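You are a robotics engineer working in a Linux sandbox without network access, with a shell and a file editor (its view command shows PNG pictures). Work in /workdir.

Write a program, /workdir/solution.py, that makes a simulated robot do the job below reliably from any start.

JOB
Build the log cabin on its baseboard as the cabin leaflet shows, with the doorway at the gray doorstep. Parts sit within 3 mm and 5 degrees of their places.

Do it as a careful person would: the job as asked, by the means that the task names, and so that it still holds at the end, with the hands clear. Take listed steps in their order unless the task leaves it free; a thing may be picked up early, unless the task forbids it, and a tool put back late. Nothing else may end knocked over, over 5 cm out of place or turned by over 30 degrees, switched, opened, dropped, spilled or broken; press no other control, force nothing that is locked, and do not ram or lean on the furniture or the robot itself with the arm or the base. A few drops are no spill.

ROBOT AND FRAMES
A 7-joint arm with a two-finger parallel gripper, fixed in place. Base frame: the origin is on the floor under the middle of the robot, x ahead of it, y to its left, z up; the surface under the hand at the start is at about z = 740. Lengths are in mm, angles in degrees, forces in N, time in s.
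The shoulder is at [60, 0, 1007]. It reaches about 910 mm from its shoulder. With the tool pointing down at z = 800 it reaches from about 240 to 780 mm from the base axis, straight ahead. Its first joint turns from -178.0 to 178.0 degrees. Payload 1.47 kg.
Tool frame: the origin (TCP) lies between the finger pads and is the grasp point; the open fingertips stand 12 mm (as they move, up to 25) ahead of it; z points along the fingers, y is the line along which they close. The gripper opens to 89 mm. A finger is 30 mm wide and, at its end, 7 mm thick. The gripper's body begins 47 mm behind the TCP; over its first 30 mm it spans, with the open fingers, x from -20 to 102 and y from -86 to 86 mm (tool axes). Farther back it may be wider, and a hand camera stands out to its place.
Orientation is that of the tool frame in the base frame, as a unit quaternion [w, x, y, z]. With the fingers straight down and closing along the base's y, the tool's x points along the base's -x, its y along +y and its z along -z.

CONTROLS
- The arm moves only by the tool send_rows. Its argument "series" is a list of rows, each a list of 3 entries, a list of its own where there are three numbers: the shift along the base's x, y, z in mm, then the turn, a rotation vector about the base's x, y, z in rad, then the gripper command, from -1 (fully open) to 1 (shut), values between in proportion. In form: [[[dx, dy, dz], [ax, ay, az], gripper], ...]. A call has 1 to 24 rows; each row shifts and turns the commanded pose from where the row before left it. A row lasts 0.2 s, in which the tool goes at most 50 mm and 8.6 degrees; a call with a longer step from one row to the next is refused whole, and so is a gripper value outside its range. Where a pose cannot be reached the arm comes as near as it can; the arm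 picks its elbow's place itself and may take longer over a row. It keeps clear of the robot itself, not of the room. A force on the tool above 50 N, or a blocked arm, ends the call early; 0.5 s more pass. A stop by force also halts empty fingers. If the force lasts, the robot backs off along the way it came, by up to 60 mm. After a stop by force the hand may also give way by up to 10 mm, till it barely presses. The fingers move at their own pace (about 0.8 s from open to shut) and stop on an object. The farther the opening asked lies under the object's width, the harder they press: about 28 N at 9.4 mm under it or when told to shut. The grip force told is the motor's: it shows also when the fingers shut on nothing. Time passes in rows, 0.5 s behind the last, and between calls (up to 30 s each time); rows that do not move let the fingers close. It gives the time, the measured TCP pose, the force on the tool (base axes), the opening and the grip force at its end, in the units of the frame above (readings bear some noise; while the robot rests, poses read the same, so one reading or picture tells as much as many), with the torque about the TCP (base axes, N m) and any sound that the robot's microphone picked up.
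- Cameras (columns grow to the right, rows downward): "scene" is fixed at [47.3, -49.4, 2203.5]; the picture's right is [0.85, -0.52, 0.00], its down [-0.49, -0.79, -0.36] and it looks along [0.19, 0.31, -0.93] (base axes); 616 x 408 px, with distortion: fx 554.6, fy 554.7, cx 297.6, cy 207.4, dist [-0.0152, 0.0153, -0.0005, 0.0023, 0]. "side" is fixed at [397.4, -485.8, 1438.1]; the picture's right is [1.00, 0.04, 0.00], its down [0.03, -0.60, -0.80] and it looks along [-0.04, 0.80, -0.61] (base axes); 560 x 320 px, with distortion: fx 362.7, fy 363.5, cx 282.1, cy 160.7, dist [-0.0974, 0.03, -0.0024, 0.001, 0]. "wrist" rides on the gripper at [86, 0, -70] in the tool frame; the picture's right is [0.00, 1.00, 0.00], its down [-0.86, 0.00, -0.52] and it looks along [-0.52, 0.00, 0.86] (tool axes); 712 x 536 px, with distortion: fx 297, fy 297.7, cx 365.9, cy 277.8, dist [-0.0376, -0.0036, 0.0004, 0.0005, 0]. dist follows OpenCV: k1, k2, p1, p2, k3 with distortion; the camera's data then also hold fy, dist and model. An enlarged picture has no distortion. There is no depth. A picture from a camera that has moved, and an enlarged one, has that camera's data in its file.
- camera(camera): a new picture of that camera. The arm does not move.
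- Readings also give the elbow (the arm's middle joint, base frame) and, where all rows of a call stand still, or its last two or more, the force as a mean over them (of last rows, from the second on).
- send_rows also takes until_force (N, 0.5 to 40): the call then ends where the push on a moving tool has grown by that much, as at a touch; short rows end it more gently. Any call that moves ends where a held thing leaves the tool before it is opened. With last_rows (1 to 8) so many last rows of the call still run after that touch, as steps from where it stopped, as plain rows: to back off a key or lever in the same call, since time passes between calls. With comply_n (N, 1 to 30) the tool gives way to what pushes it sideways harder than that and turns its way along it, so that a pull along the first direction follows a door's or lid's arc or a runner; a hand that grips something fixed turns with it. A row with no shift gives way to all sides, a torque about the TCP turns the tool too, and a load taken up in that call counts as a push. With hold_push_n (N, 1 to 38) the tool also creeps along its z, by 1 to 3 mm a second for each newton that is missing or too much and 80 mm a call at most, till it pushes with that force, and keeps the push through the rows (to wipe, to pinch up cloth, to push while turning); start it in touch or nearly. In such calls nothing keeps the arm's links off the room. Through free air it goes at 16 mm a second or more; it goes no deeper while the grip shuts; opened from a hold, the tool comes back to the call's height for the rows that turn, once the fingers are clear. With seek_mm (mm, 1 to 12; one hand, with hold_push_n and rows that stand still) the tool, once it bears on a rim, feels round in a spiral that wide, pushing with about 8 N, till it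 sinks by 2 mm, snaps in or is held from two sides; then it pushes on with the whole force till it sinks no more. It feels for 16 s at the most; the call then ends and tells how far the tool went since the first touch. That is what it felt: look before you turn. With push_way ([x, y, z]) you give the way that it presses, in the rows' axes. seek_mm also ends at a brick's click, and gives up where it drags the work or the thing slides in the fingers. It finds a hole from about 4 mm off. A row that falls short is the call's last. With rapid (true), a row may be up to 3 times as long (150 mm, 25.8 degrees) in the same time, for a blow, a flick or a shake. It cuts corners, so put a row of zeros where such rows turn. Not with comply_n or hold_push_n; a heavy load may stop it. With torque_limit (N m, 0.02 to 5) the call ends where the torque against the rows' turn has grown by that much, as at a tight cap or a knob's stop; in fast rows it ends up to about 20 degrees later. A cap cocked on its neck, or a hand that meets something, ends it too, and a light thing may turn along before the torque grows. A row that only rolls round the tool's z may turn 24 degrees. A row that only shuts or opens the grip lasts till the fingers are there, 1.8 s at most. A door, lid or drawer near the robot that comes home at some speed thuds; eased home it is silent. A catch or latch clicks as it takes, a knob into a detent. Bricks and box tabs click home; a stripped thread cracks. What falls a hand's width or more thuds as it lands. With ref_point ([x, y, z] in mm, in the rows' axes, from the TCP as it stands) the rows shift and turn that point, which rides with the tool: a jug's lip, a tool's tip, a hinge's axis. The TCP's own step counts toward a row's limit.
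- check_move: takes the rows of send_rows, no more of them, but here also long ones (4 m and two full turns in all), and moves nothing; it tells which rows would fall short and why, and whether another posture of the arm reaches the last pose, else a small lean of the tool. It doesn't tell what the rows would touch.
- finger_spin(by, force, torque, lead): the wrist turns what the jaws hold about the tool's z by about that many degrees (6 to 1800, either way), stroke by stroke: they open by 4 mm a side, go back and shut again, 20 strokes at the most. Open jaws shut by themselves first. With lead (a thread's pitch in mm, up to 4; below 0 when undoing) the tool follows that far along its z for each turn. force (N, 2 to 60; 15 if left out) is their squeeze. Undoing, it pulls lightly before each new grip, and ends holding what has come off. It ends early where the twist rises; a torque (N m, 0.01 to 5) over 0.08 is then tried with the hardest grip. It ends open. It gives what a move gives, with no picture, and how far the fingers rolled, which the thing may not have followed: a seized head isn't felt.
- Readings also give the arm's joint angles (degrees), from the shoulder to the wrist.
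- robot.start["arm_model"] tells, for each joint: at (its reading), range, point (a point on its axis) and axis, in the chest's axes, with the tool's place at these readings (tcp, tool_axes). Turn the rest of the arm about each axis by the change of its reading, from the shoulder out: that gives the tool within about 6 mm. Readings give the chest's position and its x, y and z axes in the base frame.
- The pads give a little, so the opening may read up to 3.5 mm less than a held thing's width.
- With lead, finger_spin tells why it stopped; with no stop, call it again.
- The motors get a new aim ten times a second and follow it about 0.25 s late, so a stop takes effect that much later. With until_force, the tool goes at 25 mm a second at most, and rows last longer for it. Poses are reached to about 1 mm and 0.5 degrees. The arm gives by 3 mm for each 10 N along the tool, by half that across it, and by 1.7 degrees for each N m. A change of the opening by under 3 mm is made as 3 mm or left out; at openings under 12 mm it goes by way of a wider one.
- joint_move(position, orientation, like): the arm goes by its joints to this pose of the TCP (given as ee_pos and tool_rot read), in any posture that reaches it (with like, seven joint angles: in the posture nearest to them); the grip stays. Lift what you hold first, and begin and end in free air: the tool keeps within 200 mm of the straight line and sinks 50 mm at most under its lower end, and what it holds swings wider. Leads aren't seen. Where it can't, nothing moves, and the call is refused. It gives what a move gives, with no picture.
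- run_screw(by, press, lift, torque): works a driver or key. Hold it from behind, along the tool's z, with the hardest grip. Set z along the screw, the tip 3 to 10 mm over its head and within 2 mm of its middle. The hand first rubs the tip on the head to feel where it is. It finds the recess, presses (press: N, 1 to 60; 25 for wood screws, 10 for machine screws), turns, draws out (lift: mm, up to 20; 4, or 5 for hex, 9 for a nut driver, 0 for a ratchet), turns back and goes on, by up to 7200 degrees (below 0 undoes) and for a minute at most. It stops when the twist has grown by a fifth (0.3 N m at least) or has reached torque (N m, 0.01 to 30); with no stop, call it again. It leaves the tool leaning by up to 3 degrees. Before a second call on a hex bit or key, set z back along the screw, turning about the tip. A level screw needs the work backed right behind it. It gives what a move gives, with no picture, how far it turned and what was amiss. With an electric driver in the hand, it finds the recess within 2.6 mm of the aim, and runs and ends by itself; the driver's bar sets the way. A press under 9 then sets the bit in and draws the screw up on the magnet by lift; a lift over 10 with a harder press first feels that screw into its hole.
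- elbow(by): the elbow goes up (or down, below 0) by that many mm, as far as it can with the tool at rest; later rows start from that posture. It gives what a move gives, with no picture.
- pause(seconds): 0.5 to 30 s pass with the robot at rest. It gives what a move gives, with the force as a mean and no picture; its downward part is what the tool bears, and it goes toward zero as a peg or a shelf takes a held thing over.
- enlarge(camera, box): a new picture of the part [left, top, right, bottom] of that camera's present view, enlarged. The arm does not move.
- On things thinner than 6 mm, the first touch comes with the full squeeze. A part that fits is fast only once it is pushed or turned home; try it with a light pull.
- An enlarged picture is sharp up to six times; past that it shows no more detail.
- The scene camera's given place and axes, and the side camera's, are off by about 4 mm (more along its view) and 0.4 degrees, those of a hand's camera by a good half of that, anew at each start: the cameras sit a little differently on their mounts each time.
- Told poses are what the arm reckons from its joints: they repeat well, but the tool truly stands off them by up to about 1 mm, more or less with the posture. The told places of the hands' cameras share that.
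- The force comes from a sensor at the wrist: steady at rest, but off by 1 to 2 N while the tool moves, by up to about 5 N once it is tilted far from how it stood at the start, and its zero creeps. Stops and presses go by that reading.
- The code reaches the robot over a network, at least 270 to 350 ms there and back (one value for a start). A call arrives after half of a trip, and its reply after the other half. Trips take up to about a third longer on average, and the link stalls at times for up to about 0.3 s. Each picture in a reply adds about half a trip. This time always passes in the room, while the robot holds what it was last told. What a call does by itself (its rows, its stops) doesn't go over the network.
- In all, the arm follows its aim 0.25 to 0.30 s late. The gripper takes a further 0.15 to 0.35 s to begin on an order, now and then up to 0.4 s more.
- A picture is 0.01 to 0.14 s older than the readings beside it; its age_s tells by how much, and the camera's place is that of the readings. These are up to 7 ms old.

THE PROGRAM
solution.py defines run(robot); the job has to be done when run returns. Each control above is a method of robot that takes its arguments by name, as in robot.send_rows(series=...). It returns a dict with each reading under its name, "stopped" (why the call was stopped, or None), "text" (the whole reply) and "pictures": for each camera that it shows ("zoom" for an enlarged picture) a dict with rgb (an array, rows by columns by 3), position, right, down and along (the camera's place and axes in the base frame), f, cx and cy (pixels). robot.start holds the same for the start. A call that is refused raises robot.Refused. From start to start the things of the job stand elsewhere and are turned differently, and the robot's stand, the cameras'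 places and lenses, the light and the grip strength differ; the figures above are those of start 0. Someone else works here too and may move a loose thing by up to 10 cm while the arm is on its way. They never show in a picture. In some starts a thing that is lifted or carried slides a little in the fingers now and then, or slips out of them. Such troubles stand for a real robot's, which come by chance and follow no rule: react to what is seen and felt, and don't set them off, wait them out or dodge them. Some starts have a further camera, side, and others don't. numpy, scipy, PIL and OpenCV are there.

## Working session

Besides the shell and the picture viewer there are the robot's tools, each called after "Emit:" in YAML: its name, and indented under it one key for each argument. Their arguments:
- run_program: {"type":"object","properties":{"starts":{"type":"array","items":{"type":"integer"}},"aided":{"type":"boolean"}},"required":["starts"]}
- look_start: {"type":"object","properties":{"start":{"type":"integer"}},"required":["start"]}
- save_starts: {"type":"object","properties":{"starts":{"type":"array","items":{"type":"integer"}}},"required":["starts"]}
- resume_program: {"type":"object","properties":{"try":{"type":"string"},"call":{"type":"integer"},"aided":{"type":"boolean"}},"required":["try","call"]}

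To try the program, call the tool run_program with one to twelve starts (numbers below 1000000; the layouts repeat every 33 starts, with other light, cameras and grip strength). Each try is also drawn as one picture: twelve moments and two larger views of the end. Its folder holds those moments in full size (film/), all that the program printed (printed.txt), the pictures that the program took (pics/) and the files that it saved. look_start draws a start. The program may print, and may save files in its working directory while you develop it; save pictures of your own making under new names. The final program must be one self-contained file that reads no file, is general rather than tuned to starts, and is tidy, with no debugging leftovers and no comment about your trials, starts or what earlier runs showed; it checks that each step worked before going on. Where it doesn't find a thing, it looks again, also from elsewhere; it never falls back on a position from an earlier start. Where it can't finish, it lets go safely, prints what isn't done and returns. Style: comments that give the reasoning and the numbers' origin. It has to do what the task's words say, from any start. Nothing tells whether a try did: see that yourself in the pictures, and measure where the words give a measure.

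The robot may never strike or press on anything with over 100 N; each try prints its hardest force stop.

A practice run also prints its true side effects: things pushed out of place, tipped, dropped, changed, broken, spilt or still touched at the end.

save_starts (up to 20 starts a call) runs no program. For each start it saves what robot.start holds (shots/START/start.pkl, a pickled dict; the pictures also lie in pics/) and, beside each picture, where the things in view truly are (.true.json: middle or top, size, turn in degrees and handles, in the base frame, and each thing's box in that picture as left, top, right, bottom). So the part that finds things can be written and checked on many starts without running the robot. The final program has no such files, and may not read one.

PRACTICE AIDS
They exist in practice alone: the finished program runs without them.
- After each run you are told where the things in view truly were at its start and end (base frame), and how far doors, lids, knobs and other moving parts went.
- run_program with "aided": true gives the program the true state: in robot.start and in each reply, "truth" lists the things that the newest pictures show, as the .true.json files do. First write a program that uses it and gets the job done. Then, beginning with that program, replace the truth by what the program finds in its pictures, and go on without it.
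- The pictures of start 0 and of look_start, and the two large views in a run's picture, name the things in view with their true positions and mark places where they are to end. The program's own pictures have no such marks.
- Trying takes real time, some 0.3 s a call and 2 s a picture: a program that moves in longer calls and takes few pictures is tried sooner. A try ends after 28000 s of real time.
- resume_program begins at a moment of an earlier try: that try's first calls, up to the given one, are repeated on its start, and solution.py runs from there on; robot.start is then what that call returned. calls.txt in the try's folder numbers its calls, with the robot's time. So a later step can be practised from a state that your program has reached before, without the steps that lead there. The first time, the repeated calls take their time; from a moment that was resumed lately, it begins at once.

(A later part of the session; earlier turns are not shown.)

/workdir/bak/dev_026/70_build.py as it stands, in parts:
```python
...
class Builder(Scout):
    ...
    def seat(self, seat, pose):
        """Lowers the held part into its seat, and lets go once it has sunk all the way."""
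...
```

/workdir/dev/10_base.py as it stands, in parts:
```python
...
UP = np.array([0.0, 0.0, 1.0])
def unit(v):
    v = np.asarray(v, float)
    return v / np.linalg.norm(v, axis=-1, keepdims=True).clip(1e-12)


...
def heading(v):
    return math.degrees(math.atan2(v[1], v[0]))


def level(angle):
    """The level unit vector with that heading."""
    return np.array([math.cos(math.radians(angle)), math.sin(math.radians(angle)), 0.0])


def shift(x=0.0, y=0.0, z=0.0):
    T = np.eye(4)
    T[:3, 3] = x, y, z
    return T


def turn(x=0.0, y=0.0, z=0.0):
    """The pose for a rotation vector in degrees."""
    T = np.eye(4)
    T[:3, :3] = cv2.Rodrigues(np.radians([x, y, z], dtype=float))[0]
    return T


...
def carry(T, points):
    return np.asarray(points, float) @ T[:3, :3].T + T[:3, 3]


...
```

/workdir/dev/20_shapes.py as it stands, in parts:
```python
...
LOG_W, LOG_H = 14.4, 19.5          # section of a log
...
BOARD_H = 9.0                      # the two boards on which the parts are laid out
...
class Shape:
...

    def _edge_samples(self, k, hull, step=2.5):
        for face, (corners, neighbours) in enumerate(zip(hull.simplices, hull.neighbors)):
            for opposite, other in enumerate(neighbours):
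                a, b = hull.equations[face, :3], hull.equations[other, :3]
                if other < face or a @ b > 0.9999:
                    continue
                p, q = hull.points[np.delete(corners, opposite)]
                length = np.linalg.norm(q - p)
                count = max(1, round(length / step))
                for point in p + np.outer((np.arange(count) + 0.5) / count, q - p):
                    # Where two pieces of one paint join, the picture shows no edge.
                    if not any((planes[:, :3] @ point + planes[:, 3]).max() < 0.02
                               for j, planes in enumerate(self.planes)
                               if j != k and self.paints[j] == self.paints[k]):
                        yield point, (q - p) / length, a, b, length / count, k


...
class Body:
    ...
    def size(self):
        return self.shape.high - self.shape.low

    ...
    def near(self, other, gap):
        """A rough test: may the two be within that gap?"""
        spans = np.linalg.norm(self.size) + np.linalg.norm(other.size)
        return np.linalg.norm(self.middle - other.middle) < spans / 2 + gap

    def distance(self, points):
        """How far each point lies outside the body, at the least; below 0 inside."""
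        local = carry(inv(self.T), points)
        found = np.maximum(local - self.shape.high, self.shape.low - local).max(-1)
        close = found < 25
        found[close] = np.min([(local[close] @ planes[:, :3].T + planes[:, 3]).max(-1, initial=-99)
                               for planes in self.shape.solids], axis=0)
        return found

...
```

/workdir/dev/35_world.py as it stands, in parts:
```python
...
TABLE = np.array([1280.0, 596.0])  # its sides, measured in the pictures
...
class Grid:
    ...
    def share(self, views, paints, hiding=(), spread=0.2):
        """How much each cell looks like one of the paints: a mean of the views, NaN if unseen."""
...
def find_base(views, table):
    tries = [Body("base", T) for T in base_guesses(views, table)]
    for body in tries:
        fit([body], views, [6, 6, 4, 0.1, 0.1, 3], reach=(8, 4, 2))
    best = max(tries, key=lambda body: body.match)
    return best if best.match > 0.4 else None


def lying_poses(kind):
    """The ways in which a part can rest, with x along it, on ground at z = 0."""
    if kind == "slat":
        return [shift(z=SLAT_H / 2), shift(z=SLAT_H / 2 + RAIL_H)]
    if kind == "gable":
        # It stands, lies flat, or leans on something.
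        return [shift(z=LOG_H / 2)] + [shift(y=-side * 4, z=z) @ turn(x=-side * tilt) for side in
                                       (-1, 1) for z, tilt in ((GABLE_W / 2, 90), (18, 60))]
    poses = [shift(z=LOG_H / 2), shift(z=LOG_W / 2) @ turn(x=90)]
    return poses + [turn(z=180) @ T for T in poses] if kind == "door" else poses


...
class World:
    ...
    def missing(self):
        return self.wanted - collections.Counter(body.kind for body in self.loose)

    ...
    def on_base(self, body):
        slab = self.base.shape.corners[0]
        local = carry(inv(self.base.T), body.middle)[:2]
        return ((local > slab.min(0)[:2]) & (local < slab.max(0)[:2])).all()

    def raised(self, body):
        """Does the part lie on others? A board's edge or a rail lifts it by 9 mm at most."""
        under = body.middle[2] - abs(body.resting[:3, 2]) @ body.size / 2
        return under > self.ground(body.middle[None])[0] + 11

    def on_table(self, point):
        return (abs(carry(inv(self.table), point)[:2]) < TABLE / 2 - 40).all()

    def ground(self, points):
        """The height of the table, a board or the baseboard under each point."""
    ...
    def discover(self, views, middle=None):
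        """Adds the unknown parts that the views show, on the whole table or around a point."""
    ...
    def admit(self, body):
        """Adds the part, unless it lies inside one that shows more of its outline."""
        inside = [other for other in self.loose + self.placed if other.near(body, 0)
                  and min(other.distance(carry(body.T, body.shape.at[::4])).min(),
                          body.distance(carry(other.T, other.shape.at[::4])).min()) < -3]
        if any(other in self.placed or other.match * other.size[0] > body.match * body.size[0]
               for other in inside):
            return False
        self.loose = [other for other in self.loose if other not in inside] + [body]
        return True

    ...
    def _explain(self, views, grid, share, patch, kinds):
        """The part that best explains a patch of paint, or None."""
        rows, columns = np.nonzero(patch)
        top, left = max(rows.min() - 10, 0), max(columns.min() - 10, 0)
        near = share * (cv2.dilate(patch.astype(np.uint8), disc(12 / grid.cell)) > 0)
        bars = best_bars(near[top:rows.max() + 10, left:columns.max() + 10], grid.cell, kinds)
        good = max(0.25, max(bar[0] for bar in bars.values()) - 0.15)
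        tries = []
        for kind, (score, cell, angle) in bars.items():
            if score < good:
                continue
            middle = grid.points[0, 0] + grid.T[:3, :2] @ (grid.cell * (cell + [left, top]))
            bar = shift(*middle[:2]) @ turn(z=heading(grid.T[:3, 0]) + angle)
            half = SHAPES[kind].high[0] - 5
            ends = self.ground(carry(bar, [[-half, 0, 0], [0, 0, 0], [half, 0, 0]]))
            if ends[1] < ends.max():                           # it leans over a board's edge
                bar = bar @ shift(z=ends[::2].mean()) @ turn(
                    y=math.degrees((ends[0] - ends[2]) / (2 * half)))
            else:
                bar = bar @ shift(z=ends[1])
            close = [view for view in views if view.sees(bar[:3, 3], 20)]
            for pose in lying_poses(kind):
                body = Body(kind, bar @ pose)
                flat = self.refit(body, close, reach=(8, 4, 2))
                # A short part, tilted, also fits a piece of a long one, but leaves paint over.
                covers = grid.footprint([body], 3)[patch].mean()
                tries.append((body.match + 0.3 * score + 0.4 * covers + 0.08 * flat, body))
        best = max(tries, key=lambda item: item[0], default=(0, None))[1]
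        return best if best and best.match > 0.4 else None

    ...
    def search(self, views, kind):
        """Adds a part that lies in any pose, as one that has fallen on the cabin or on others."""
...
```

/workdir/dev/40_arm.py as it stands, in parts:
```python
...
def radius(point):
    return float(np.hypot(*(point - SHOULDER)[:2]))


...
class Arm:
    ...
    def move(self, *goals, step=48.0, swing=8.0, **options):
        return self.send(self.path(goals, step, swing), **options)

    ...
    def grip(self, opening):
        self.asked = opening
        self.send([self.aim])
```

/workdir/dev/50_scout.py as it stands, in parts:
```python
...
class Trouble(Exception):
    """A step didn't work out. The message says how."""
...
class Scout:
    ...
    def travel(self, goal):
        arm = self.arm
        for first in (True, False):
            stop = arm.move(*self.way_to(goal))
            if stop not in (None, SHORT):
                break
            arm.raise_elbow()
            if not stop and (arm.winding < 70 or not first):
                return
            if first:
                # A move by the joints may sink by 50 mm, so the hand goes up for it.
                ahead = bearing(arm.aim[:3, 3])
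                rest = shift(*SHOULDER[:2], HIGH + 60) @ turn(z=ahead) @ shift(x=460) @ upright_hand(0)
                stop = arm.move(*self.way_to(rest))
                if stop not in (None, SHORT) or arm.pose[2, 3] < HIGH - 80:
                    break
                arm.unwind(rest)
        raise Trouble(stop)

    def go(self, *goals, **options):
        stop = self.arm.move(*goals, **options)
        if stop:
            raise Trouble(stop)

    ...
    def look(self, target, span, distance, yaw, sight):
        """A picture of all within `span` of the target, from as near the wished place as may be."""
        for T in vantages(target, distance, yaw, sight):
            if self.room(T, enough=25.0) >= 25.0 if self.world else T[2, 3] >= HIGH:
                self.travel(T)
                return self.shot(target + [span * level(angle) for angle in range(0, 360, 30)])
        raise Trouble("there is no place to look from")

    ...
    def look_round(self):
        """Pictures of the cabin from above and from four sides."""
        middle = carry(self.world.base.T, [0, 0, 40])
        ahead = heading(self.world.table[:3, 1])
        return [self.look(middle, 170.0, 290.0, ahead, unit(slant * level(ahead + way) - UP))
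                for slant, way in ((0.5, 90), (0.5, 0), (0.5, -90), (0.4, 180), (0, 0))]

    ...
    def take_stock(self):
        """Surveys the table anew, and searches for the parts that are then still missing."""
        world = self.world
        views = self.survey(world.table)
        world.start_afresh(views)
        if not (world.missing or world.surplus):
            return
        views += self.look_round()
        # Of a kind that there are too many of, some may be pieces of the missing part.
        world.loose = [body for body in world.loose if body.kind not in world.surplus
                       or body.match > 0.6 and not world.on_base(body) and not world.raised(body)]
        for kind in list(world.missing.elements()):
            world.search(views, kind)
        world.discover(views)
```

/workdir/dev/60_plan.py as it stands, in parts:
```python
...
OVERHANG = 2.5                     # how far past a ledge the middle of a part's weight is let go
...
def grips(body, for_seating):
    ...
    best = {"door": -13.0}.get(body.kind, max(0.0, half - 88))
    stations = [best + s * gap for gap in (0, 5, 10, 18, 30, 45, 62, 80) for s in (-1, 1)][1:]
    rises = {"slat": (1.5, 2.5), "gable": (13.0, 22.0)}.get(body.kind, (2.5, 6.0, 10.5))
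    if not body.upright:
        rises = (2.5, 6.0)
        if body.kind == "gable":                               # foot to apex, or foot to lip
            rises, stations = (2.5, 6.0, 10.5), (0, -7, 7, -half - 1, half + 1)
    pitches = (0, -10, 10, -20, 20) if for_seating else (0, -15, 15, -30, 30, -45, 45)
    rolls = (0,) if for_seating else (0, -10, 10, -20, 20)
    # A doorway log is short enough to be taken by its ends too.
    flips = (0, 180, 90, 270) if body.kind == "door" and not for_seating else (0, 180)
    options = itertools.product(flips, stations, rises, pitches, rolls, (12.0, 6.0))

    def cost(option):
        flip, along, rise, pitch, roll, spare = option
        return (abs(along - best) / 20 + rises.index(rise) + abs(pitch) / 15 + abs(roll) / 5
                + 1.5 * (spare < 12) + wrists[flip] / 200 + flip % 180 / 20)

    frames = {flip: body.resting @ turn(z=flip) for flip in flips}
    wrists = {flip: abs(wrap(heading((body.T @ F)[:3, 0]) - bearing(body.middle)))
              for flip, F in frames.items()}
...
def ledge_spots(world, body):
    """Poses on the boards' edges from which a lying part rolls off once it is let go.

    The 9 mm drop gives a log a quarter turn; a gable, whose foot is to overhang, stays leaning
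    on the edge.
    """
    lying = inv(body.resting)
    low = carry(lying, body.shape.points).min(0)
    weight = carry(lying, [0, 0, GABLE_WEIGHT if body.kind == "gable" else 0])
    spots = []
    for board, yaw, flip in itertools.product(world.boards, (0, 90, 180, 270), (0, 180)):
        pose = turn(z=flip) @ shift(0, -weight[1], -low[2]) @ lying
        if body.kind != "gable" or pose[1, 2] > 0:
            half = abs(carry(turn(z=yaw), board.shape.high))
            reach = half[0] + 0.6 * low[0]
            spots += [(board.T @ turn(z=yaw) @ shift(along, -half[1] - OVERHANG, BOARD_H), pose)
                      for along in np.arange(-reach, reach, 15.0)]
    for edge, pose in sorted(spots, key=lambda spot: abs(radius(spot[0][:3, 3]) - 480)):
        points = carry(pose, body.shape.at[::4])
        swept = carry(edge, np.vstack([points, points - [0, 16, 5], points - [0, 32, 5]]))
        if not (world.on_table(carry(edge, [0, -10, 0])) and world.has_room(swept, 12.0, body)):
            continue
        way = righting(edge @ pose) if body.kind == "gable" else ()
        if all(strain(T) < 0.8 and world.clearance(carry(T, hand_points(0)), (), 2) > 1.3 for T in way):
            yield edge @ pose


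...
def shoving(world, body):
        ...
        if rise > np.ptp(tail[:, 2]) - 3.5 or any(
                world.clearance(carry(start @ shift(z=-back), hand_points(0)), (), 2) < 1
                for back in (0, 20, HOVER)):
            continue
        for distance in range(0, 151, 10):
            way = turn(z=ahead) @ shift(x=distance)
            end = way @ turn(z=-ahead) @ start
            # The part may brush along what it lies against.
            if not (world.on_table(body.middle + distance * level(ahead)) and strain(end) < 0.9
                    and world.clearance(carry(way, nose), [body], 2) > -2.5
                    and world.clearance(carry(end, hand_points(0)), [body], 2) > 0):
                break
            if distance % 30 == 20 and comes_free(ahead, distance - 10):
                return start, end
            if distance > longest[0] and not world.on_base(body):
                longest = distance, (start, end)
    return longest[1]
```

```bash
cd /workdir && cat dev/70_build.py
```

```text
# ---------------------------------------------------------------- handling the parts

def surroundings(body, spare):
    low, high = body.shape.low - spare, body.shape.high + spare
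    return carry(body.T, box(low[0], high[0], low[1], high[1], low[2], high[2]))


class Handler(Scout):
    """Picks parts up, sets them down and pushes them."""

    def pick(self, grip):
        body, arm = grip.body, self.arm
        arm.grip(grip.opening)
        self.travel(grip.T @ shift(z=-HOVER))
        # A last look, as someone may have moved the part while the arm was on its way.
        seen = body.T
        view = self.shot(surroundings(body, 30))
        dark = np.median(view.sample(view.project(body.points[None])[0]).max(2)) < 25
        fit_along(body, [view], SLIDING, self.world.cabin + self.world.loose, shift(*body.middle))
        if dark and body.match < 0.45:
            body.T = seen                          # the hand's own shadow hides it
        elif body.match < 0.25 or abs(body.points - carry(seen, body.shape.points)).max() > 5:
            body.T = seen
            raise Trouble(f"the {body.name} isn't where it was seen")
        T = body.T @ inv(seen) @ grip.T
        self.world.misses.append(T)                # till the part is seen to come along
        self.go(T @ shift(z=-28))
        self.go(T, step=4.0, until_force=5)
        arm.grip(0.0)
        # The pads give, so that the opening reads up to 3.5 mm less than the width.
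        if not grip.width - 4.5 < arm.opening < grip.opening - 3.5:
            raise Trouble(f"the fingers shut to {arm.opening:.0f} mm on the {body.name}")
        self.world.loose.remove(body)
        self.held, self.hold, self.width, body.aloft = body, grip.hold, arm.opening, True
        # The part may be caught under another, so the first of the way is felt.
        self.go(T @ shift(z=-8), step=4.0, until_force=8)
        self.go(T @ shift(z=-HOVER), step=15.0)
        self.check_hold()
        self.world.misses.pop()

    def check_hold(self):
        if self.arm.opening < self.width - 4:
            raise Trouble(f"the {self.held.name} slipped out")

    def let_go(self, spare=8.0):
        """Opens the fingers a little. The part counts as loose where the hand had it."""
        body, self.held = self.held, None
        body.T, body.aloft = self.arm.pose @ self.hold, False
        self.world.loose.append(body)
        self.arm.grip(min(FULL_OPEN, self.width + spare + 1))
        return body

    def withdraw(self):
        T = self.arm.aim
        self.go(T @ shift(z=-8), step=8.0)
        self.go(T @ shift(z=-HOVER))

    def put(self, poses):
        """Sets the held part down in the first of the poses that suits the hand, and gives that."""
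        for pose in poses:
            T = pose @ inv(self.hold)
            way = [shift(z=3) @ T @ shift(z=-back) for back in (0, 20, HOVER)]
            hand = hand_points(round(self.width + 11))
            if all(strain(P) < 0.8 and self.world.clearance(carry(P, hand), (), 2) > 1.3 for P in way):
                break
        else:
            raise Trouble(f"there is no room to set the {self.held.name} down")
        self.travel(shift(z=30) @ T)
        self.check_hold()
        # A part that has slid in the fingers may land early.
        if not self.arm.move(shift(z=8) @ T, step=4.0, until_force=4):
            self.arm.move(shift(z=-6) @ T, step=1.5, until_force=4)
        self.check_hold()
        self.let_go(10.0)
        self.arm.settle()
        self.withdraw()
        return pose

    def shove(self, start, *way):
        """Pushes with the shut fingers from a tool pose through further ones."""
        self.arm.grip(0.0)
        self.travel(start @ shift(z=-HOVER))
        self.go(start @ shift(z=-25))
        self.go(start, step=4.0, until_force=5)
        self.arm.move(*way, step=2.5, until_force=6)
        self.go(shift(*10 * unit((start - way[-1])[:3, 3])) @ self.arm.aim, step=4.0)
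        self.withdraw()

    def free_hand(self):
        """Backs off after a step has failed, and sets down what the hand still holds."""
        arm = self.arm
        arm.settle()
        if self.held and arm.opening < self.width - 4:
            self.held = None
        if not self.held and arm.asked == 0 and arm.opening > 4:
            arm.grip(min(FULL_OPEN, arm.opening + 9))
        if self.room(arm.pose, enough=20.0) < 20:
            arm.move(arm.aim @ shift(z=-40), step=5.0, until_force=15)
        if self.world.cabin_lost:
            self.world.relocate(self.survey(self.world.table))
        if self.held:
            self.put(free_spots(self.world, self.held))


# ---------------------------------------------------------------- building

def share_of_tolerance(off):
    """A misfit as a share of the 3 mm and 5 degrees that the job allows."""
    return max(np.linalg.norm(off[:3]) / 3.0, np.linalg.norm(off[3:]) / 5.0)


class Builder(Handler):
    """Sets the parts into the cabin, one seat after the other."""

    checked = True                 # whether the cabin was looked at since it may have been jogged

    def find_cabin(self, views, trust=1.0):
        """Measures where the cabin stands. Its height is known by touch."""
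        world, before = self.world, self.world.base.T
        fit(world.cabin, views, [3, 3, 0.01, 0.01, 0.01, 0.7],
            world.loose + [self.held] * bool(self.held), (4, 2, 1.2))
        seen = world.base.T
        if world.cabin_lost:
            trust = 0.0
        elif np.linalg.norm((seen - before)[:3, 3]) > 2.5:
            trust = 1.0                            # that is no error of measurement
        for body in world.cabin:
            body.T = blend(before, seen, trust) @ inv(seen) @ body.T
        if not trust:
            raise Trouble("the baseboard isn't where it was seen")

    def line_up(self, pose):
        """Measures the held part and the cabin in one picture; gives the tool's pose for seating.

        For that a part is held beside its wall, and a slat past the roof's end, so that it
        stands out against other colours.
        """
        world, body = self.world, self.held
        place = world.base.T @ pose
        T = place @ inv(self.hold)
        axis, gap, away = (0, 32, T[:3, 0]) if body.kind == "slat" else (
            1, 38, (place - world.base.T)[:3, 3])
        aside = gap * unit(place[:3, axis] * [1, 1, 0]) * np.sign(place[:3, axis] @ away)
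        self.travel(eased(shift(*aside + 70 * UP) @ T))
        self.check_hold()
        view = self.shot(carry(self.arm.aim, box(-20, 130, -85, 85, 80, 80)))
        self.check_hold()
        body.T = view.tool @ self.hold
        # This one slanting view puts the cabin some 0.5 mm too far off, so it counts by half.
        self.find_cabin([view], 0.5)
        # The pads leave the part free only to slide and swivel between them.
        give, pads = 0.3 if body.kind == "slat" else 1.0, view.tool @ shift(z=15)
        before = body.T
        fit_along(body, [view], [5, 0.5, give, 0.2, 1.5 * give, 0.3], world.cabin, pads)
        self.hold = inv(view.tool) @ body.T
        # One picture can't well tell a large slide from a swivel. A new grip settles that.
        if body.match < 0.3 or abs(twist(inv(pads) @ body.T @ inv(before) @ pads)).max() > 3:
            raise Trouble(f"the {body.name} has slid in the fingers")
        return world.base.T @ pose @ inv(self.hold)

    def set_in(self, seat, pose):
        """Lowers the held part into its seat, and lets go once it has sunk all the way."""
        # The notches have 0.7 mm of play, which adds up from course to course. The first try aims
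        # halfway to where the notches below were seen, and later ones by that play to each side.
        drift = self.world.drift_under(seat)
        for share, along, across in ((0.5, 0, 0), (1, 0, 0), (1, 0.7, 0), (1, -0.7, 0),
                                     (1, 0, 0.7), (1, 0, -0.7)):
            T = self.line_up(shift(*share * drift) @ pose @ shift(along, across))
            up = (self.world.base.T @ pose)[:3, 2] * np.sign(pose[2, 2])
            self.go(shift(*26 * up) @ T, shift(*13 * up) @ T, step=25.0)
            # A slat isn't pressed down, which would twist it out of the fingers.
            depth = 0 if seat.kind == "slat" else 4
            touched = self.arm.move(shift(*-depth * up) @ T, step=1.2, until_force=4)
            self.check_hold()
            # A log whose notch has missed stays 4.9 mm high.
            if (self.arm.pose - T)[:3, 3] @ up < 2.6 and (touched or not depth):
                body = self.let_go()
                self.withdraw()
                return body
            self.go(shift(*26 * up) @ T, step=10.0)
        raise Trouble(f"the {seat.name} doesn't go in")

    def misfit(self, body, seat):
        """Looks at a part in the cabin; gives how far it is off its seat, along its own axes."""
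        world = self.world
        views = self.look_across(body)
        self.find_cabin(views)
        place = min((world.base.T @ seat.T @ twin for twin in TWINS[seat.kind]),
                    key=lambda T: np.linalg.norm(T - body.T))
        body.T, slack = place, [3, 3, 3, 0.3, 2, 2]
        if seat.kind == "slat":
            fit_along(body, views, slack, world.cabin, None)
        else:
            fit([body], views, slack, world.cabin, (5, 2.5, 1.2))
        if body.match < 0.4:
            world.loose.remove(body)
            raise Trouble(f"the {seat.name} isn't to be seen in its seat")
        return twist(inv(place) @ body.T)

    def accept(self, body, seat, limit=0.83):
        """Counts the part as built in if it is seen in its seat. A slat is pushed along to it.

        The measurement is good to about 0.5 mm, so a sixth of the tolerance is kept in hand.
        """
        world = self.world
        off = self.misfit(body, seat)
        for past in (0, 1, 2):
            if seat.kind == "slat" and abs(off[0]) > 1.5 and share_of_tolerance(off) > 0.65 \
                    and share_of_tolerance(off * [0, 1, 1, 1, 1, 1]) < 1:
                self.shove(*nudging(world.base.T @ seat.T, body, past))
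                off = self.misfit(body, seat)
        if share_of_tolerance(off) > limit:
            return False
        world.loose.remove(body)
        world.placed.append(body)
        body.seat = seat
        if seat.kind != "slat":
            body.drift = (inv(world.base.T) @ body.T - seat.T)[:3, 3] * [1, 1, 0]
            body.T = world.base.T @ seat.T
        return True

    def check_cabin(self):
        """Looks again at the parts that may have been jogged. Those amiss count as loose again."""
        for body in self.world.topmost:
            self.accept(self.world.unseat(body), body.seat, limit=1.0)
        self.checked = True

    def prepare(self, body):
        """Does the next thing that is needed before a part can be taken for its seat."""
        world = self.world
        grip = any_grip(world, body)
        way = None if grip else shoving(world, body)
        if not (grip or way) and world.on_base(body) and world.placed:
            # It has fallen where the walls shut it in, so the newest part comes off again.
            return self.prepare(world.unseat(world.placed[-1]))
        if way:
            self.shove(*way)
        elif not grip:
            raise Trouble(f"the {body.name} can't be gripped")
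        elif body.upright:
            self.pick(grip)
            self.put(free_spots(world, body))
        else:
            self.pick(grip)
            pose = self.put(ledge_spots(world, body))
            if body.kind == "gable":
                self.shove(*righting(pose))

    def advance(self):
        """Fills the next seat, or does one thing that is needed first."""
        world = self.world
        # Whatever lies loose on the baseboard or on other parts is in the way, and goes first.
        strays = [body for body in world.loose if world.on_base(body) and world.vacant]
        if not (strays or self.checked):
            return self.check_cabin()
        seat = world.vacant[0]
        parts = strays or [body for body in world.loose if body.kind == seat.kind]
        if not parts:
            raise Trouble(f"no {NAMES[seat.kind]} is to be seen")
        body = self.examine(min(parts, key=lambda part: (
            not world.raised(part), not part.upright, radius(part.middle))))
        if body.kind != seat.kind or len(strays) > 1:
            return self.prepare(body)
        if strays and is_near(world, body, seat) and self.accept(body, seat):
            return None
        for grip in grips(body, for_seating=True) if body.upright else ():
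            pose = seating(world, seat, grip) if is_free(world, grip) else None
            if pose is not None:
                self.pick(grip)
                self.checked &= len(world.vacant) > 1      # the whole roof gets a last look
                return self.accept(self.set_in(seat, pose), seat)
        return self.prepare(body)

    def recover(self, again):
        """Frees the hand after a trouble, and makes the map good if there is reason to doubt it."""
        self.free_hand()
        if self.world.missing:
            self.checked = False                   # a part may have fallen on the cabin
        if self.world.missing or self.world.surplus or again:
            self.take_stock()

    def build(self):
        """Works through the seats, with a bounded number of tries for each."""
        rounds, troubles = collections.Counter(), collections.Counter()
        shaken = False
        while self.undone or not self.checked:
            stage = len(self.undone)
            rounds[stage] += 1
            if rounds[stage] > 30 or troubles[stage] > 9:
                return
            try:
                if not self.mapped:
                    self.map_table()
                elif shaken:
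                    self.recover(troubles[stage] > 1)
                shaken = False
                self.advance()
            except (Trouble, self.robot.Refused) as trouble:
                print(f"With {stage} parts to go: {trouble}.")
                troubles[stage] += 1
                shaken = True

    @property
    def undone(self):
        return self.world.vacant if self.mapped else SEATS

    def retire(self):
        """Leaves the hand empty and high over the table."""
        arm = self.arm
        with contextlib.suppress(Trouble, self.robot.Refused):
            if self.held:
                self.free_hand()
        if self.held:
            # No free spot was to be had, so the part goes down where the hand is.
            arm.move(shift(z=TABLE_Z - arm.aim[2, 3]) @ arm.aim, step=5.0, until_force=4)
            self.let_go()
        arm.move(eased(shift(z=max(0.0, HIGH - arm.aim[2, 3])) @ arm.aim))


def run(robot):
    builder = Builder(robot)
    try:
        builder.build()
    finally:
        builder.retire()
    if builder.undone:
        print("Not done: " + ", ".join(seat.name for seat in builder.undone) + ".")
    elif not builder.checked:
        print("Not done: the last look at the roof.")
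    else:
        print("The cabin is built; each part was seen in its seat.")
```

```bash
cd /workdir && cat dev/zz_debug.py tmp/chaos.py dev/mk.sh dev/res.sh tmp/t32.py tmp/lg.sh; ls runs | tail -50
```

```text
# ======================= DEV ONLY
import pickle, time, traceback
np.set_printoptions(precision=1,suppress=True,linewidth=200)
LOG=open('log.txt','w')
def say(*a):
    print(*a,file=LOG,flush=True)
def desc(b):
    T=b.T; return '%s %s yaw %.1f pitch %.1f roll %.1f m %.2f'%(b.kind,b.middle.round(1),heading(T[:3,0]),math.degrees(math.asin(np.clip(T[2,0],-1,1))),math.degrees(math.atan2(T[2,1],T[2,2])),b.match)
def overlay(view,bodies,others=(),s=1.0,gam=0.7):
    im=cv2.resize((255*(view.rgb.clip(0,255)/255)**gam).astype('u1'),None,fx=s,fy=s,interpolation=cv2.INTER_CUBIC)
    for b in bodies:
        e=Edges(b,view,list(bodies)+list(others),1.5)
        if not e.count: continue
        g,w=e.pull(np.zeros(e.count),0.4)
        for u,ww,su in zip(view.project(e.at)[0],w,e.sure):
            c=((0,255,0) if su else (0,255,255)) if ww>.4 else ((255,0,0) if su else (255,0,255))
            cv2.circle(im,tuple(int(x) for x in ((u+.5)*s-.5)*16),16,c,-1,cv2.LINE_AA,4)
    return im
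class Counting:
    def __init__(s,r): s.r=r; s.n=0; s.start=r.start; s.Refused=r.Refused; s.last=r.start; s.pics={}
    def __getattr__(s,k):
        f=getattr(s.r,k)
        def g(**kw):
            s.n+=1; j0=s.last.get('joint angles'); out=f(**kw); s.last=out
            if out.get('stopped') and 'as much as was asked' not in out['stopped']: say('   !',s.n,k,out['stopped'],out.get('contact_force'))
            if k=='send_rows' and VERBOSE: say(s.n,out['text'][:VERBOSE])
            if k=='joint_move': say('   unwind',s.n,j0,out['joint angles'],out['text'][:60])
            if 'sound' in out and out['sound']: say('   sound',s.n,out['sound'])
            return out
        return g
def wrap_method(cls,name,after):
    f=getattr(cls,name)
    def g(self,*a,**k):
        r=f(self,*a,**k); after(self,r,*a,**k); return r
    setattr(cls,name,g)
def state(self):
    w=self.world; pk=lambda L:[(b.kind,b.T,b.shape.points if b.kind=='lump' else None) for b in L]
    return dict(n=self.robot.n,mount=self.mount,cast=self.cast,bias=self.arm.bias,aim=self.arm.aim,asked=self.arm.asked,table=w.table,base=w.base.T,
        placed=pk(w.placed),seats=[SEATS.index(b.seat) for b in w.placed],loose=pk(w.loose),boards=pk(w.boards),lumps=pk(w.lumps),lens=(self.lens.f,self.lens.centre))
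def world_of(S):
    w=World.__new__(World); w.table=S['table']; w.base=Body('base',S['base']); w.misses=[]; w.grid=Grid(w.table @ shift(z=4), *TABLE / 2 - 12, 3.0)
    for k in ('placed','loose','boards','lumps'): setattr(w,k,[Body(a,T,None if P is None else Shape([('table',P)])) for a,T,P in S[k]])
    for b,k in zip(w.placed,S.get('seats',range(20))): b.seat=SEATS[k]
    w.base.match=1
    return w
def revive(robot,S):
    global RESUMED; RESUMED=1
    self=Builder.__new__(Builder); robot.n=S['n']; self.robot=robot
    a=self.arm=Arm.__new__(Arm); a.robot=robot; a.readings=robot.start; a.bias=S['bias']; a.aim=S['aim'] if np.linalg.norm((a.pose-S['aim'])[:3,3])<3 else a.pose; a.asked=S['asked']
    self.lens=View.__new__(View); self.lens.f,self.lens.centre=S['lens']
    self.mount,self.cast,self.world,self.held,self.hold=S['mount'],S['cast'],world_of(S),None,None
    self.surveys=1; self.mapped=True
    return self
VERBOSE=0; RESUME=None; TEST=None
def a_shot(self,v,*a): v.n=self.robot.n; self.views=getattr(self,'views',[])[-3:]+[v]
wrap_method(Scout,'shot',a_shot)
def a_map(self,r):
    w=self.world; say(self.robot.n,'map',desc(w.base),'mount',twist(self.mount).round(2).tolist(),'tz %.1f'%w.table[2,3],'boards',len(w.boards),'lumps',len(w.lumps),{k:sum(b.kind==k for b in w.loose) for k in TWINS})
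wrap_method(Scout,'map_table',a_map)
wrap_method(Scout,'examine',lambda s,r,b:say(s.robot.n,' examine',desc(r)))
wrap_method(Handler,'pick',lambda s,r,g:say(s.robot.n,' pick',desc(g.body),'hold',twist(g.hold@turn(x=180))[:3],'lean %.0f'%angle_between(g.T[:3,2],-UP),'open %.1f -> %.1f'%(g.opening,s.arm.opening)))
wrap_method(Handler,'put',lambda s,r,p:say(s.robot.n,' put',desc(s.world.loose[-1])))
wrap_method(Handler,'shove',lambda s,r,a,*b:say(s.robot.n,' shove',a[:3,3],b[-1][:3,3]))
_stock=Scout.take_stock
def take_stock(self):
    pickle.dump(state(self),open('k%04d.pkl'%self.robot.n,'wb')); say(self.robot.n,' stock: missing',dict(self.world.missing),'surplus',dict(self.world.surplus))
    _stock(self); w=self.world
    say(self.robot.n,' stock done: missing',dict(w.missing),'surplus',dict(w.surplus),[desc(b) for b in w.loose if w.on_base(b) or w.raised(b)])
Scout.take_stock=take_stock
_send=Arm.send
def send(self,poses,**k):
    j0=self.readings['joint angles']; s0=self.stance
    r=_send(self,poses,**k)
    if r and 'short' in r: say('   short: from',s0,j0,'\n   to',stance(poses[-1]),'strain %.2f'%max(map(strain,poses)),'\n   at',self.stance,self.readings['joint angles'],self.readings['contact_force'])
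    if r and 'left the tool' in r: say('   SLIP at',self.pose[:3,3],'t %.1f'%self.readings['clock'],'since grip %.1f'%(self.readings['clock']-getattr(self,'tgrip',0)),'opening',self.opening)
    if k.get('until_force')==4 and getattr(self,'target',None) is not None:
        say('   h %.1f'%(self.pose-self.target)[2,3],bool(r)); self.target=None
    return r
Arm.send=send
def a_grip(s,r,o):
    if o==0: s.tgrip=s.readings['clock']
wrap_method(Arm,'grip',a_grip)
_line_up=Builder.line_up
def line_up(self,*a):
    h,b,n=self.hold,self.world.base.T,getattr(self,'views',[None])[-1]
    try:
        self.arm.target=_line_up(self,*a); return self.arm.target
    finally:
        if self.held and self.views[-1] is not n:
            say(self.robot.n,' line_up dhold',twist(shift(z=-15)@self.hold@inv(h)@shift(z=15)).round(2).tolist(),'m %.2f'%self.held.match,'dbase',twist(inv(b)@self.world.base.T)[[0,1,5]].round(2).tolist(),'m %.2f'%self.world.base.match)
            v=self.views[-1]; self.held.T=v.tool@self.hold
            cv2.imwrite('o%04d.jpg'%v.n,overlay(v,self.world.cabin+[self.held])[...,::-1])
Builder.line_up=line_up
def a_mis(s,r,b,seat):
    d=twist(inv(s.world.base.T@seat.T)@min((b.T@t for t in TWINS[b.kind]),key=lambda T:np.linalg.norm(T-s.world.base.T@seat.T)))
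    say(s.robot.n,'==',seat.name,'off %.2f'%share_of_tolerance(r),d,'m %.2f'%b.match,'t %.0f'%s.arm.readings['clock'])
    for v in s.views[-2:]: cv2.imwrite('o%04d.jpg'%v.n,overlay(v,[b],s.world.cabin)[...,::-1])
wrap_method(Builder,'misfit',a_mis)
_advance=Builder.advance
def advance(self):
    pickle.dump(state(self),open('s%04d.pkl'%self.robot.n,'wb')); say(self.robot.n,'fetch',self.undone[0].name if self.undone else 'nothing')
    return _advance(self)
Builder.advance=advance
_print=print
def print(*a,**k):
    if not k: _print('TROUBLE' if 'to go' in a[0] else 'PRINT',*a,file=LOG,flush=True)
    _print(*a,**k)
_run=run
def run(robot):
    try:
        if RESUME:
            import base64; b=revive(Counting(robot),pickle.loads(base64.b64decode(RESUME)))
            if TEST: TEST(b)
            else: b.build(); b.retire(); say('undone',[s.name for s in b.undone])
        elif TEST:
            b=Builder(Counting(robot)); b.map_table(); pickle.dump(state(b),open('s%04d.pkl'%b.robot.n,'wb')); TEST(b)
        else: _run(Counting(robot))
        say('END')
    except Exception: say(traceback.format_exc()); print(traceback.format_exc()[-200:])
CH_P=0.5; CH_KINDS=None
_set_in=Builder.set_in
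def set_in(self,seat,pose):
    if not hasattr(self,'chaos'):
        self.chaos=set(); self.rng=np.random.default_rng(int(abs(self.lens.f*1000))%100000+CH_SEED)
    if seat.name not in self.chaos and (CH_KINDS is None or seat.kind in CH_KINDS):
        self.chaos.add(seat.name)
        if self.rng.random()<CH_P:
            T=self.line_up(pose); A=self.arm.aim
            if self.rng.random()<.5: G=blend(A,shift(z=22)@T,self.rng.uniform(0,1))
            else:
                p=carry(self.world.base.T,[self.rng.uniform(-90,90),self.rng.uniform(-55,55),0]); G=A.copy(); G[:2,3]=p[:2]
                G=eased(shift(z=15)@G); G=posed(stance(G)+[0,0,0,self.rng.uniform(-40,40),0,0])
            if strain(G)<.9 and self.room(G)>3: self.travel(G)
            say(self.robot.n,'DROP',seat.name,carry(inv(self.world.base.T)@self.arm.pose,self.hold[:3,3]))
            self.arm.grip(self.width+14); self.arm.settle(); self.arm.move(shift(z=25)@self.arm.aim); self.arm.grip(0.0)
            raise Trouble('chaos drop')
    return _set_in(self,seat,pose)
Builder.set_in=set_in
CH_SEED=0
#!/bin/bash
# usage: mk.sh [extra files] -> solution.py
cd /workdir && cat dev/[0-9][0-9]_*.py "$@" > solution.py
#!/bin/bash
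# usage: res.sh runs/NNN_startS call [extra files] -> solution.py that resumes from the saved state
cd /workdir; f=$(printf "%s/s%04d.pkl" $1 $2); shift; shift
echo "RESUME='$(base64 -w0 $f)'" > tmp/resume.py; dev/mk.sh dev/zz_debug.py tmp/resume.py "$@"
exec(open('/workdir/dev/load.py').read())
import sys
def stock_views(run,n):
    S=pickle.load(open('runs/%s/k%04d.pkl'%(run,n),'rb')); w=world_of(S)
    calls=[int(l.split()[0]) for l in open('/workdir/runs/%s/calls.txt'%run) if l.strip().endswith('enlarge')]
    end=min(int(l.split()[0]) for l in open('runs/%s/log.txt'%run) if 'stock done' in l and int(l.split()[0])>n)
    return w,[View(loadpic(picfile(run,c)),0.0,S['mount'],S['cast']) for c in calls if n<c<=end]
if __name__=='__main__':
    w,views=stock_views(sys.argv[1],int(sys.argv[2]))
    w.start_afresh(views[:10]); print(w.missing,w.surplus,len(views))
    kind=list(w.missing)[0]
    cells,votes=w._votes(views,SHAPES[kind].paints[0]); print('seeds',(votes>=2).sum(),'max',votes.max())
    T=likeliest_pose(cells,votes,SHAPES[kind])
    if T is not None: print(desc(Body(kind,w.table@T)))
    _r=World.refit
    def refit(self,body,views,**k):
        d=desc(body); r=_r(self,body,views,**k); print(len(views),d,'->',desc(body)); return r
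    World.refit=refit
    w.search(views,kind); print(w.missing)
    im=np.clip(votes.max(2).T[::-1]*25+75,0,255).astype('u1'); Image.fromarray(cv2.resize(im,None,fx=4,fy=4,interpolation=0)).save('tmp/a.png')
#!/bin/bash
# lg.sh run [pattern] [width]   (run may hold a glob)
for d in /workdir/runs/$1; do echo "## $(basename $d)"; grep -v "^ *File\|^    \|^Traceback\|^   elbow\|^   to \|^   at " $d/log.txt | grep -E "${2:-.}" | sed 's/  */ /g; s/; the commanded pose.*//' | cut -c1-${3:-150}; done
005_start13
006_start1
006_start28
007_start0
008_start0
009_start0
010_start0
011_start1
011_start12
011_start2
011_start22
011_start25
011_start28
011_start31
012_start0
013_start0
014_start0
015_start0
016_start0
016_start4
017_start0
017_start1
017_start28
017_start5
018_start1
019_start1
020_start28
021_start28
022_start28
023_start28
024_start31
025_start1
025_start25
025_start28
025_start5
026_start25
026_start28
027_start0
027_start11
027_start13
027_start2
027_start22
027_start25
027_start28
027_start9
028_start25
029_start25
030_start1
030_start17
030_start23
```

```bash
cd /workdir && cat runs/02[5-9]*/log.txt runs/030*/log.txt | grep " pick" | awk '{print $3, $(NF-2), $NF}' | awk '{k=$1" "$2; n[k]++; if(!(k in lo)||$3<lo[k])lo[k]=$3; if($3>hi[k])hi[k]=$3} END{for(k in n)print k,n[k],lo[k],hi[k]}' | sort; cat dev/load.py; cat dev/dbg.py | head -40; python3 --version
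```

```text
door 20.4 1 14.4 14.4
door 25.5 2 19.5 19.5
door 26.4 65 14.3 14.8
door 31.5 5 19.6 21.2
door 35.5 4 19.1 21.6
door 87.0 1 74.7 74.7
end 26.4 88 14.3 14.5
end 31.5 3 19.6 19.6
end 35.5 1 20.0 20.0
gable 26.4 31 14.3 14.5
gable 34.0 1 23.2 23.2
gable 38.0 1 23.7 23.7
gable 42.0 1 23.8 23.8
gable 63.2 38 51.9 51.9
line 1432, 2 pick pick
long 26.4 54 14.3 14.8
long 29.5 1 20.0 20.0
long 31.5 2 19.6 19.7
pickle.dump(state(b),open('s%04d.pkl'%b.robot.n,'wb')); b.map_table(); 1 TEST(b) TEST(b)
slat 44.6 39 32.7 33.1
import glob as _g
for _f in sorted(_g.glob('/workdir/dev/[0-9][0-9]_*.py'))+['/workdir/dev/dbg.py']: exec(compile(open(_f).read(),_f,'exec'))
import glob, json, os, pickle, time
from PIL import Image
np.set_printoptions(precision=2,suppress=True,linewidth=200)
def loadpic(f):
    p=json.load(open(f.replace('.png','.json')))
    p['rgb']=np.array(Image.open(f).convert('RGB')); return p
def overlay(view,bodies,others=(),s=1.5,gam=0.7):
    im=cv2.resize((255*(view.rgb.clip(0,255)/255)**gam).astype('u1'),None,fx=s,fy=s,interpolation=cv2.INTER_CUBIC)
    for b in bodies:
        e=Edges(b,view,list(bodies)+list(others),1.5)
        if not e.count: continue
        g,w=e.pull(np.zeros(e.count),0.4)
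        for u,ww,su in zip(view.project(e.at)[0],w,e.sure):
            c=((0,255,0) if su else (0,255,255)) if ww>.4 else ((255,0,0) if su else (255,0,255))
            cv2.circle(im,tuple(int(x) for x in ((u+.5)*s-.5)*16),16,c,-1,cv2.LINE_AA,4)
    return im
def sheet(ims,out,cols,labels=None):
    w=max(i.shape[1] for i in ims);h=max(i.shape[0] for i in ims); rows=(len(ims)+cols-1)//cols
    M=np.zeros((h*rows,w*cols,3),'u1')
    for k,i in enumerate(ims):
        M[(k//cols)*h:(k//cols)*h+i.shape[0],(k%cols)*w:(k%cols)*w+i.shape[1]]=i
        if labels: cv2.putText(M,str(labels[k]),((k%cols)*w+3,(k//cols)*h+14),0,.5,(255,255,0))
    Image.fromarray(M).save(out)
def desc(b):
    T=b.T; return '%s %s yaw %.1f pitch %.1f roll %.1f m %.2f'%(b.kind,b.middle.round(1),heading(T[:3,0]),math.degrees(math.asin(T[2,0])),math.degrees(math.atan2(T[2,1],T[2,2])),b.match)
def world_of(S):
    if isinstance(S,str): S=pickle.load(open(S,'rb'))
    w=World.__new__(World); w.table=S['table']; w.base=Body('base',S['base']); w.misses=[]; w.grid=Grid(w.table @ shift(z=4), *TABLE / 2 - 12, 3.0)
    for k in ('placed','loose','boards','lumps'): setattr(w,k,[Body(a,T,None if P is None else Shape([('table',P)])) for a,T,P in S[k]])
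    for b,k in zip(w.placed,S.get('seats',range(20))): b.seat=SEATS[k]
    w.base.match=1
    return w
def picfile(run,n):
    calls=[int(l.split()[0]) for l in open('/workdir/runs/%s/calls.txt'%run) if l.strip().endswith('enlarge')]
    fs=sorted(glob.glob('/workdir/runs/%s/pics/*_zoom.png'%run),key=lambda f:int(os.path.basename(f).split('_')[0]))
    return fs[calls[-len(fs):].index(n)] if len(fs)<=len(calls) else fs[calls.index(n)]
Python 3.13.15
```

```bash
cd /workdir && cp -r dev bak/dev_030 && python3 - <<'E'
import re
def sub(f,a,b,n=1):
    s=open(f).read(); assert s.count(a)>=1,(f,a); assert n!=1 or s.count(a)==1,(f,a,s.count(a)); open(f,'w').write(s.replace(a,b))
f='dev/20_shapes.py'
sub(f,'''    def _edge_samples(self, k, hull, step=2.5):''','''    def contains(self, points):
        return np.any([(points @ planes[:, :3].T + planes[:, 3]).max(1) < 0
                       for planes in self.planes], axis=0)

    @functools.cached_property
    def core(self):
        """Points that fill the shape, one for each 8 cubic mm."""
        lines = [np.arange(a + 1.0, b, 2.0) for a, b in zip(self.low, self.high)]
        points = np.stack(np.meshgrid(*lines), -1).reshape(-1, 3)
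        return points[self.contains(points)]

    def _edge_samples(self, k, hull, step=2.5):''')
sub(f,'''    def distance(self, points):
        """How far each point''','''    def overlap(self, other):
        """The volume that the two bodies would have to share."""
        return 8.0 * other.shape.contains(carry(inv(other.T) @ self.T, self.shape.core)).sum()

    def distance(self, points):
        """How far each point''')
f='dev/35_world.py'
sub(f,'''        """Adds the part, unless it lies inside one that shows more of its outline."""
        inside = [other for other in self.loose + self.placed if other.near(body, 0)
                  and min(other.distance(carry(body.T, body.shape.at[::4])).min(),
                          body.distance(carry(other.T, other.shape.at[::4])).min()) < -3]
        if any(other in self.placed or other.match * other.size[0] > body.match * body.size[0]
               for other in inside):
            return False
''','''        """Adds the part, unless it lies inside one that shows more of its outline."""
        # Two logs that run right through each other share 4000 cubic mm.
        inside = [other for other in self.loose + self.placed
                  if other.near(body, 0) and body.overlap(other) > 2000]
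        if any(other in self.placed or other.match * other.size[0] > body.match * body.size[0]
               for other in inside):
            return False
''')
sub(f,'''def lying_poses(kind):
    """The ways in which a part can rest, with x along it, on ground at z = 0."""''','''def lying_poses(kind, step):
    """The ways in which a part can rest, with x along it, on ground at z = 0 or by a step in it."""''')
sub(f,'''    poses = [shift(z=LOG_H / 2), shift(z=LOG_W / 2) @ turn(x=90)]
''','''    poses = [shift(z=LOG_H / 2), shift(z=LOG_W / 2) @ turn(x=90)]
    poses += [shift(z=LOG_H / 2) @ turn(x=roll) for roll in (-45, 45) if step]
''')
sub(f,'''            for pose in lying_poses(kind):''','''            step = np.ptp(self.ground(carry(bar, [[0, -16, 0], [0, 16, 0]]))) > 0
            for pose in lying_poses(kind, step):''')
sub(f,'''        best = max(tries, key=lambda body: body.match)
        if best.match > 0.35:
            self.admit(best)
''','''        best = max(tries, key=lambda body: body.match - 1e-4 * sum(
            body.overlap(other) for other in self.cabin + self.loose if other.near(body, 0)))
        if best.match > 0.35:
            self.admit(best)
''')
sub(f,'''    def on_table(self, point):
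        return (abs(carry(inv(self.table), point)[:2]) < TABLE / 2 - 40).all()
''','''    def on_table(self, points, margin):
        return (abs(carry(inv(self.table), points)[..., :2]) < TABLE / 2 - margin).all()
''')
f='dev/60_plan.py'
sub(f,'''world.on_table(body.middle + distance * level(ahead))''','''world.on_table(body.middle + distance * level(ahead), 40)''')
sub(f,'''            reach = half[0] + 0.6 * low[0]
            spots += [(board.T @ turn(z=yaw) @ shift(along, -half[1] - OVERHANG, BOARD_H), pose)
                      for along in np.arange(-reach, reach, 15.0)]
    for edge, pose in sorted(spots, key=lambda spot: abs(radius(spot[0][:3, 3]) - 480)):
''','''            reach = half[0] + 0.6 * low[0]
            for along in np.arange(-reach, reach, 15.0):
                edge = board.T @ turn(z=yaw) @ shift(along, -half[1] - OVERHANG, BOARD_H)
                beyond = max(0.0, abs(along) - low[0] + 5 - half[0])   # past the board's corner
                spots.append((abs(radius(edge[:3, 3]) - 480) + 15 * beyond, edge, pose))
    for _, edge, pose in sorted(spots, key=lambda spot: spot[0]):
''')
sub(f,'''world.on_table(carry(edge, [0, -10, 0]))''','''world.on_table(swept, 10)''')
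sub(f,'''    rolls = (0,) if for_seating else (0, -10, 10, -20, 20)
''','''    rolls = (0,) if for_seating else (0, -10, 10, -20, 20)
    if not for_seating and abs((body.T @ body.resting)[2, 1]) > 0.4:
        rolls += (-40, 40)                                     # it leans, so the pads must turn it
    spares = (12.0, 6.0) if body.match > 0.55 else (20.0, 12.0, 6.0)
''')
sub(f,'''pitches, rolls, (12.0, 6.0))''','''pitches, rolls, spares)''')
sub(f,'''+ 1.5 * (spare < 12) +''','''+ 1.5 * spares.index(spare) +''')
f='dev/70_build.py'
sub(f,'''        # The pads give, so that the opening reads up to 3.5 mm less than the width.
        if not grip.width - 4.5 < arm.opening < grip.opening - 3.5:
''','''        if not 0.45 * grip.width < arm.opening < grip.opening - 3.5:
''')
sub(f,'''        self.world.misses.pop()
''','''        self.world.misses.pop()
        # The pads give, so that the opening may read up to 3.5 mm less than the width.
        if not -4.2 < self.width - grip.width < 3:
            raise Trouble(f"the {body.name} has turned between the pads")
''')
sub(f,'''            self.go(shift(*26 * up) @ T, shift(*13 * up) @ T, step=25.0)
''','''            self.go(shift(*36 * up) @ T, step=25.0)
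            if self.arm.move(shift(*13 * up) @ T, step=5.0, until_force=6):
                raise Trouble(f"something is in the way of the {seat.name}")
''')
f='dev/50_scout.py'
sub(f,'''        """Pictures of the cabin from above and from four sides."""
        middle = carry(self.world.base.T, [0, 0, 40])
        ahead = heading(self.world.table[:3, 1])
        return [self.look(middle, 170.0, 290.0, ahead, unit(slant * level(ahead + way) - UP))
''','''        """Pictures of the cabin from above and from four sides, each time from other ones."""
        middle = carry(self.world.base.T, [0, 0, 40])
        ahead, swing = heading(self.world.table[:3, 1]), 34.0 * self.surveys % 90 - 45
        self.surveys += 1
        return [self.look(middle, 170.0, 290.0, ahead, unit(slant * level(ahead + swing + way) - UP))
''')
sub(f,'''        if not (world.missing or world.surplus):
            return
        views += self.look_round()
        # Of a kind that there are too many of, some may be pieces of the missing part.
        world.loose = [body for body in world.loose if body.kind not in world.surplus
                       or body.match > 0.6 and not world.on_base(body) and not world.raised(body)]
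        for kind in list(world.missing.elements()):
            world.search(views, kind)
        world.discover(views)
''','''        for doubts in (world.missing + world.surplus, world.missing):
            pass
''')
s=open(f).read()
s=s.replace('''        for doubts in (world.missing + world.surplus, world.missing):
            pass
''','''        for first in (True, False):
            if not (world.missing or first and world.surplus):
                return
            views += self.look_round()
            # Of a kind that there are too many of, some may be pieces of the missing part.
            world.loose = [body for body in world.loose if body.kind not in world.surplus
                           or body.match > 0.6 and not (world.on_base(body) or world.raised(body))]
            for kind in list(world.missing.elements()):
                world.search(views, kind)
            world.discover(views)
''')
open(f,'w').write(s)
E
python3 tmp/t32.py 030_start1 551; python3 tmp/t32.py 030_start17 598
```

```text
Counter({'door': 1}) Counter() 15
seeds 338 max 9.0
door [345.1 400.5 787. ] yaw -38.0 pitch -14.2 roll -143.3 m 0.00
9 door [344.2 398.9 784.1] yaw -40.2 pitch -10.2 roll -0.1 m 0.47 -> door [344.2 398.8 784.2] yaw -40.3 pitch -9.6 roll 0.2 m 0.46
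9 door [343.8 398.7 784. ] yaw 140.0 pitch 10.8 roll 0.0 m 0.45 -> door [343.9 398.6 784.2] yaw 139.8 pitch 9.9 roll -0.5 m 0.45
9 door [343.6 397.9 784.4] yaw -43.3 pitch -7.3 roll 89.5 m 0.40 -> door [343.3 397.4 785.1] yaw -44.1 pitch -6.4 roll 90.0 m 0.43
9 door [343.1 397.6 785.3] yaw 137.8 pitch 8.6 roll 90.1 m 0.52 -> door [343.1 397.5 785.4] yaw 137.6 pitch 8.2 roll 89.3 m 0.53
9 door [343.9 397.6 787.4] yaw -43.1 pitch -6.0 roll 44.3 m 0.46 -> door [343.7 397.6 787.7] yaw -43.4 pitch -5.1 roll 44.5 m 0.46
9 door [343.2 397.  786.5] yaw 136.2 pitch 6.4 roll 46.8 m 0.60 -> door [343.2 397.1 786.4] yaw 136.2 pitch 6.2 roll 47.5 m 0.61
9 door [343.6 398.7 783.2] yaw -41.0 pitch -12.1 roll -45.8 m 0.43 -> door [343.3 397.4 785.7] yaw -42.9 pitch -7.4 roll -46.7 m 0.43
9 door [343.7 397.5 787.9] yaw 136.6 pitch 6.2 roll -44.4 m 0.60 -> door [343.6 397.5 787.7] yaw 136.5 pitch 6.2 roll -44.8 m 0.60
Counter()
Counter({'door': 1}) Counter() 15
seeds 763 max 11.0
door [418.7 297.2 780.5] yaw 125.5 pitch -14.3 roll 6.7 m 0.00
10 door [419.  297.6 782.4] yaw 126.8 pitch -16.7 roll 0.2 m 0.56 -> door [419.1 297.6 782.4] yaw 126.8 pitch -16.8 roll 0.1 m 0.56
10 door [419.2 297.6 782. ] yaw -53.6 pitch 17.1 roll 0.1 m 0.60 -> door [419.2 297.6 782. ] yaw -53.6 pitch 17.1 roll 0.4 m 0.60
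10 door [420.7 299.4 783.8] yaw 126.6 pitch -17.3 roll 90.4 m 0.38 -> door [420.8 299.6 784.2] yaw 126.7 pitch -17.6 roll 90.4 m 0.38
10 door [420.6 299.5 784.2] yaw -53.7 pitch 17.4 roll 89.7 m 0.43 -> door [420.6 299.5 784.2] yaw -53.6 pitch 17.4 roll 89.6 m 0.44
10 door [419.9 298.3 783. ] yaw 128.6 pitch -16.4 roll 45.7 m 0.38 -> door [419.9 298.3 783.1] yaw 128.6 pitch -16.4 roll 45.5 m 0.38
10 door [420.8 299.2 783.5] yaw -53.4 pitch 17.2 roll 44.4 m 0.45 -> door [420.7 299.2 783.3] yaw -53.4 pitch 17.2 roll 44.1 m 0.45
10 door [420.9 299.2 783. ] yaw 127.3 pitch -16.6 roll -44.5 m 0.37 -> door [420.9 299.2 783. ] yaw 127.2 pitch -16.5 roll -44.4 m 0.38
10 door [419.9 298.2 782.7] yaw -52.9 pitch 17.3 roll -45.5 m 0.37 -> door [419.9 298.3 782.9] yaw -52.7 pitch 17.6 roll -45.7 m 0.38
Counter()
```

```bash
cd /workdir && sed -i 's/^CH_P=0.5/CH_P=0.35/' tmp/chaos.py && dev/mk.sh dev/zz_debug.py tmp/chaos.py && python3 -c "import solution" && rm -f log.txt
```

```text
(no output)
```

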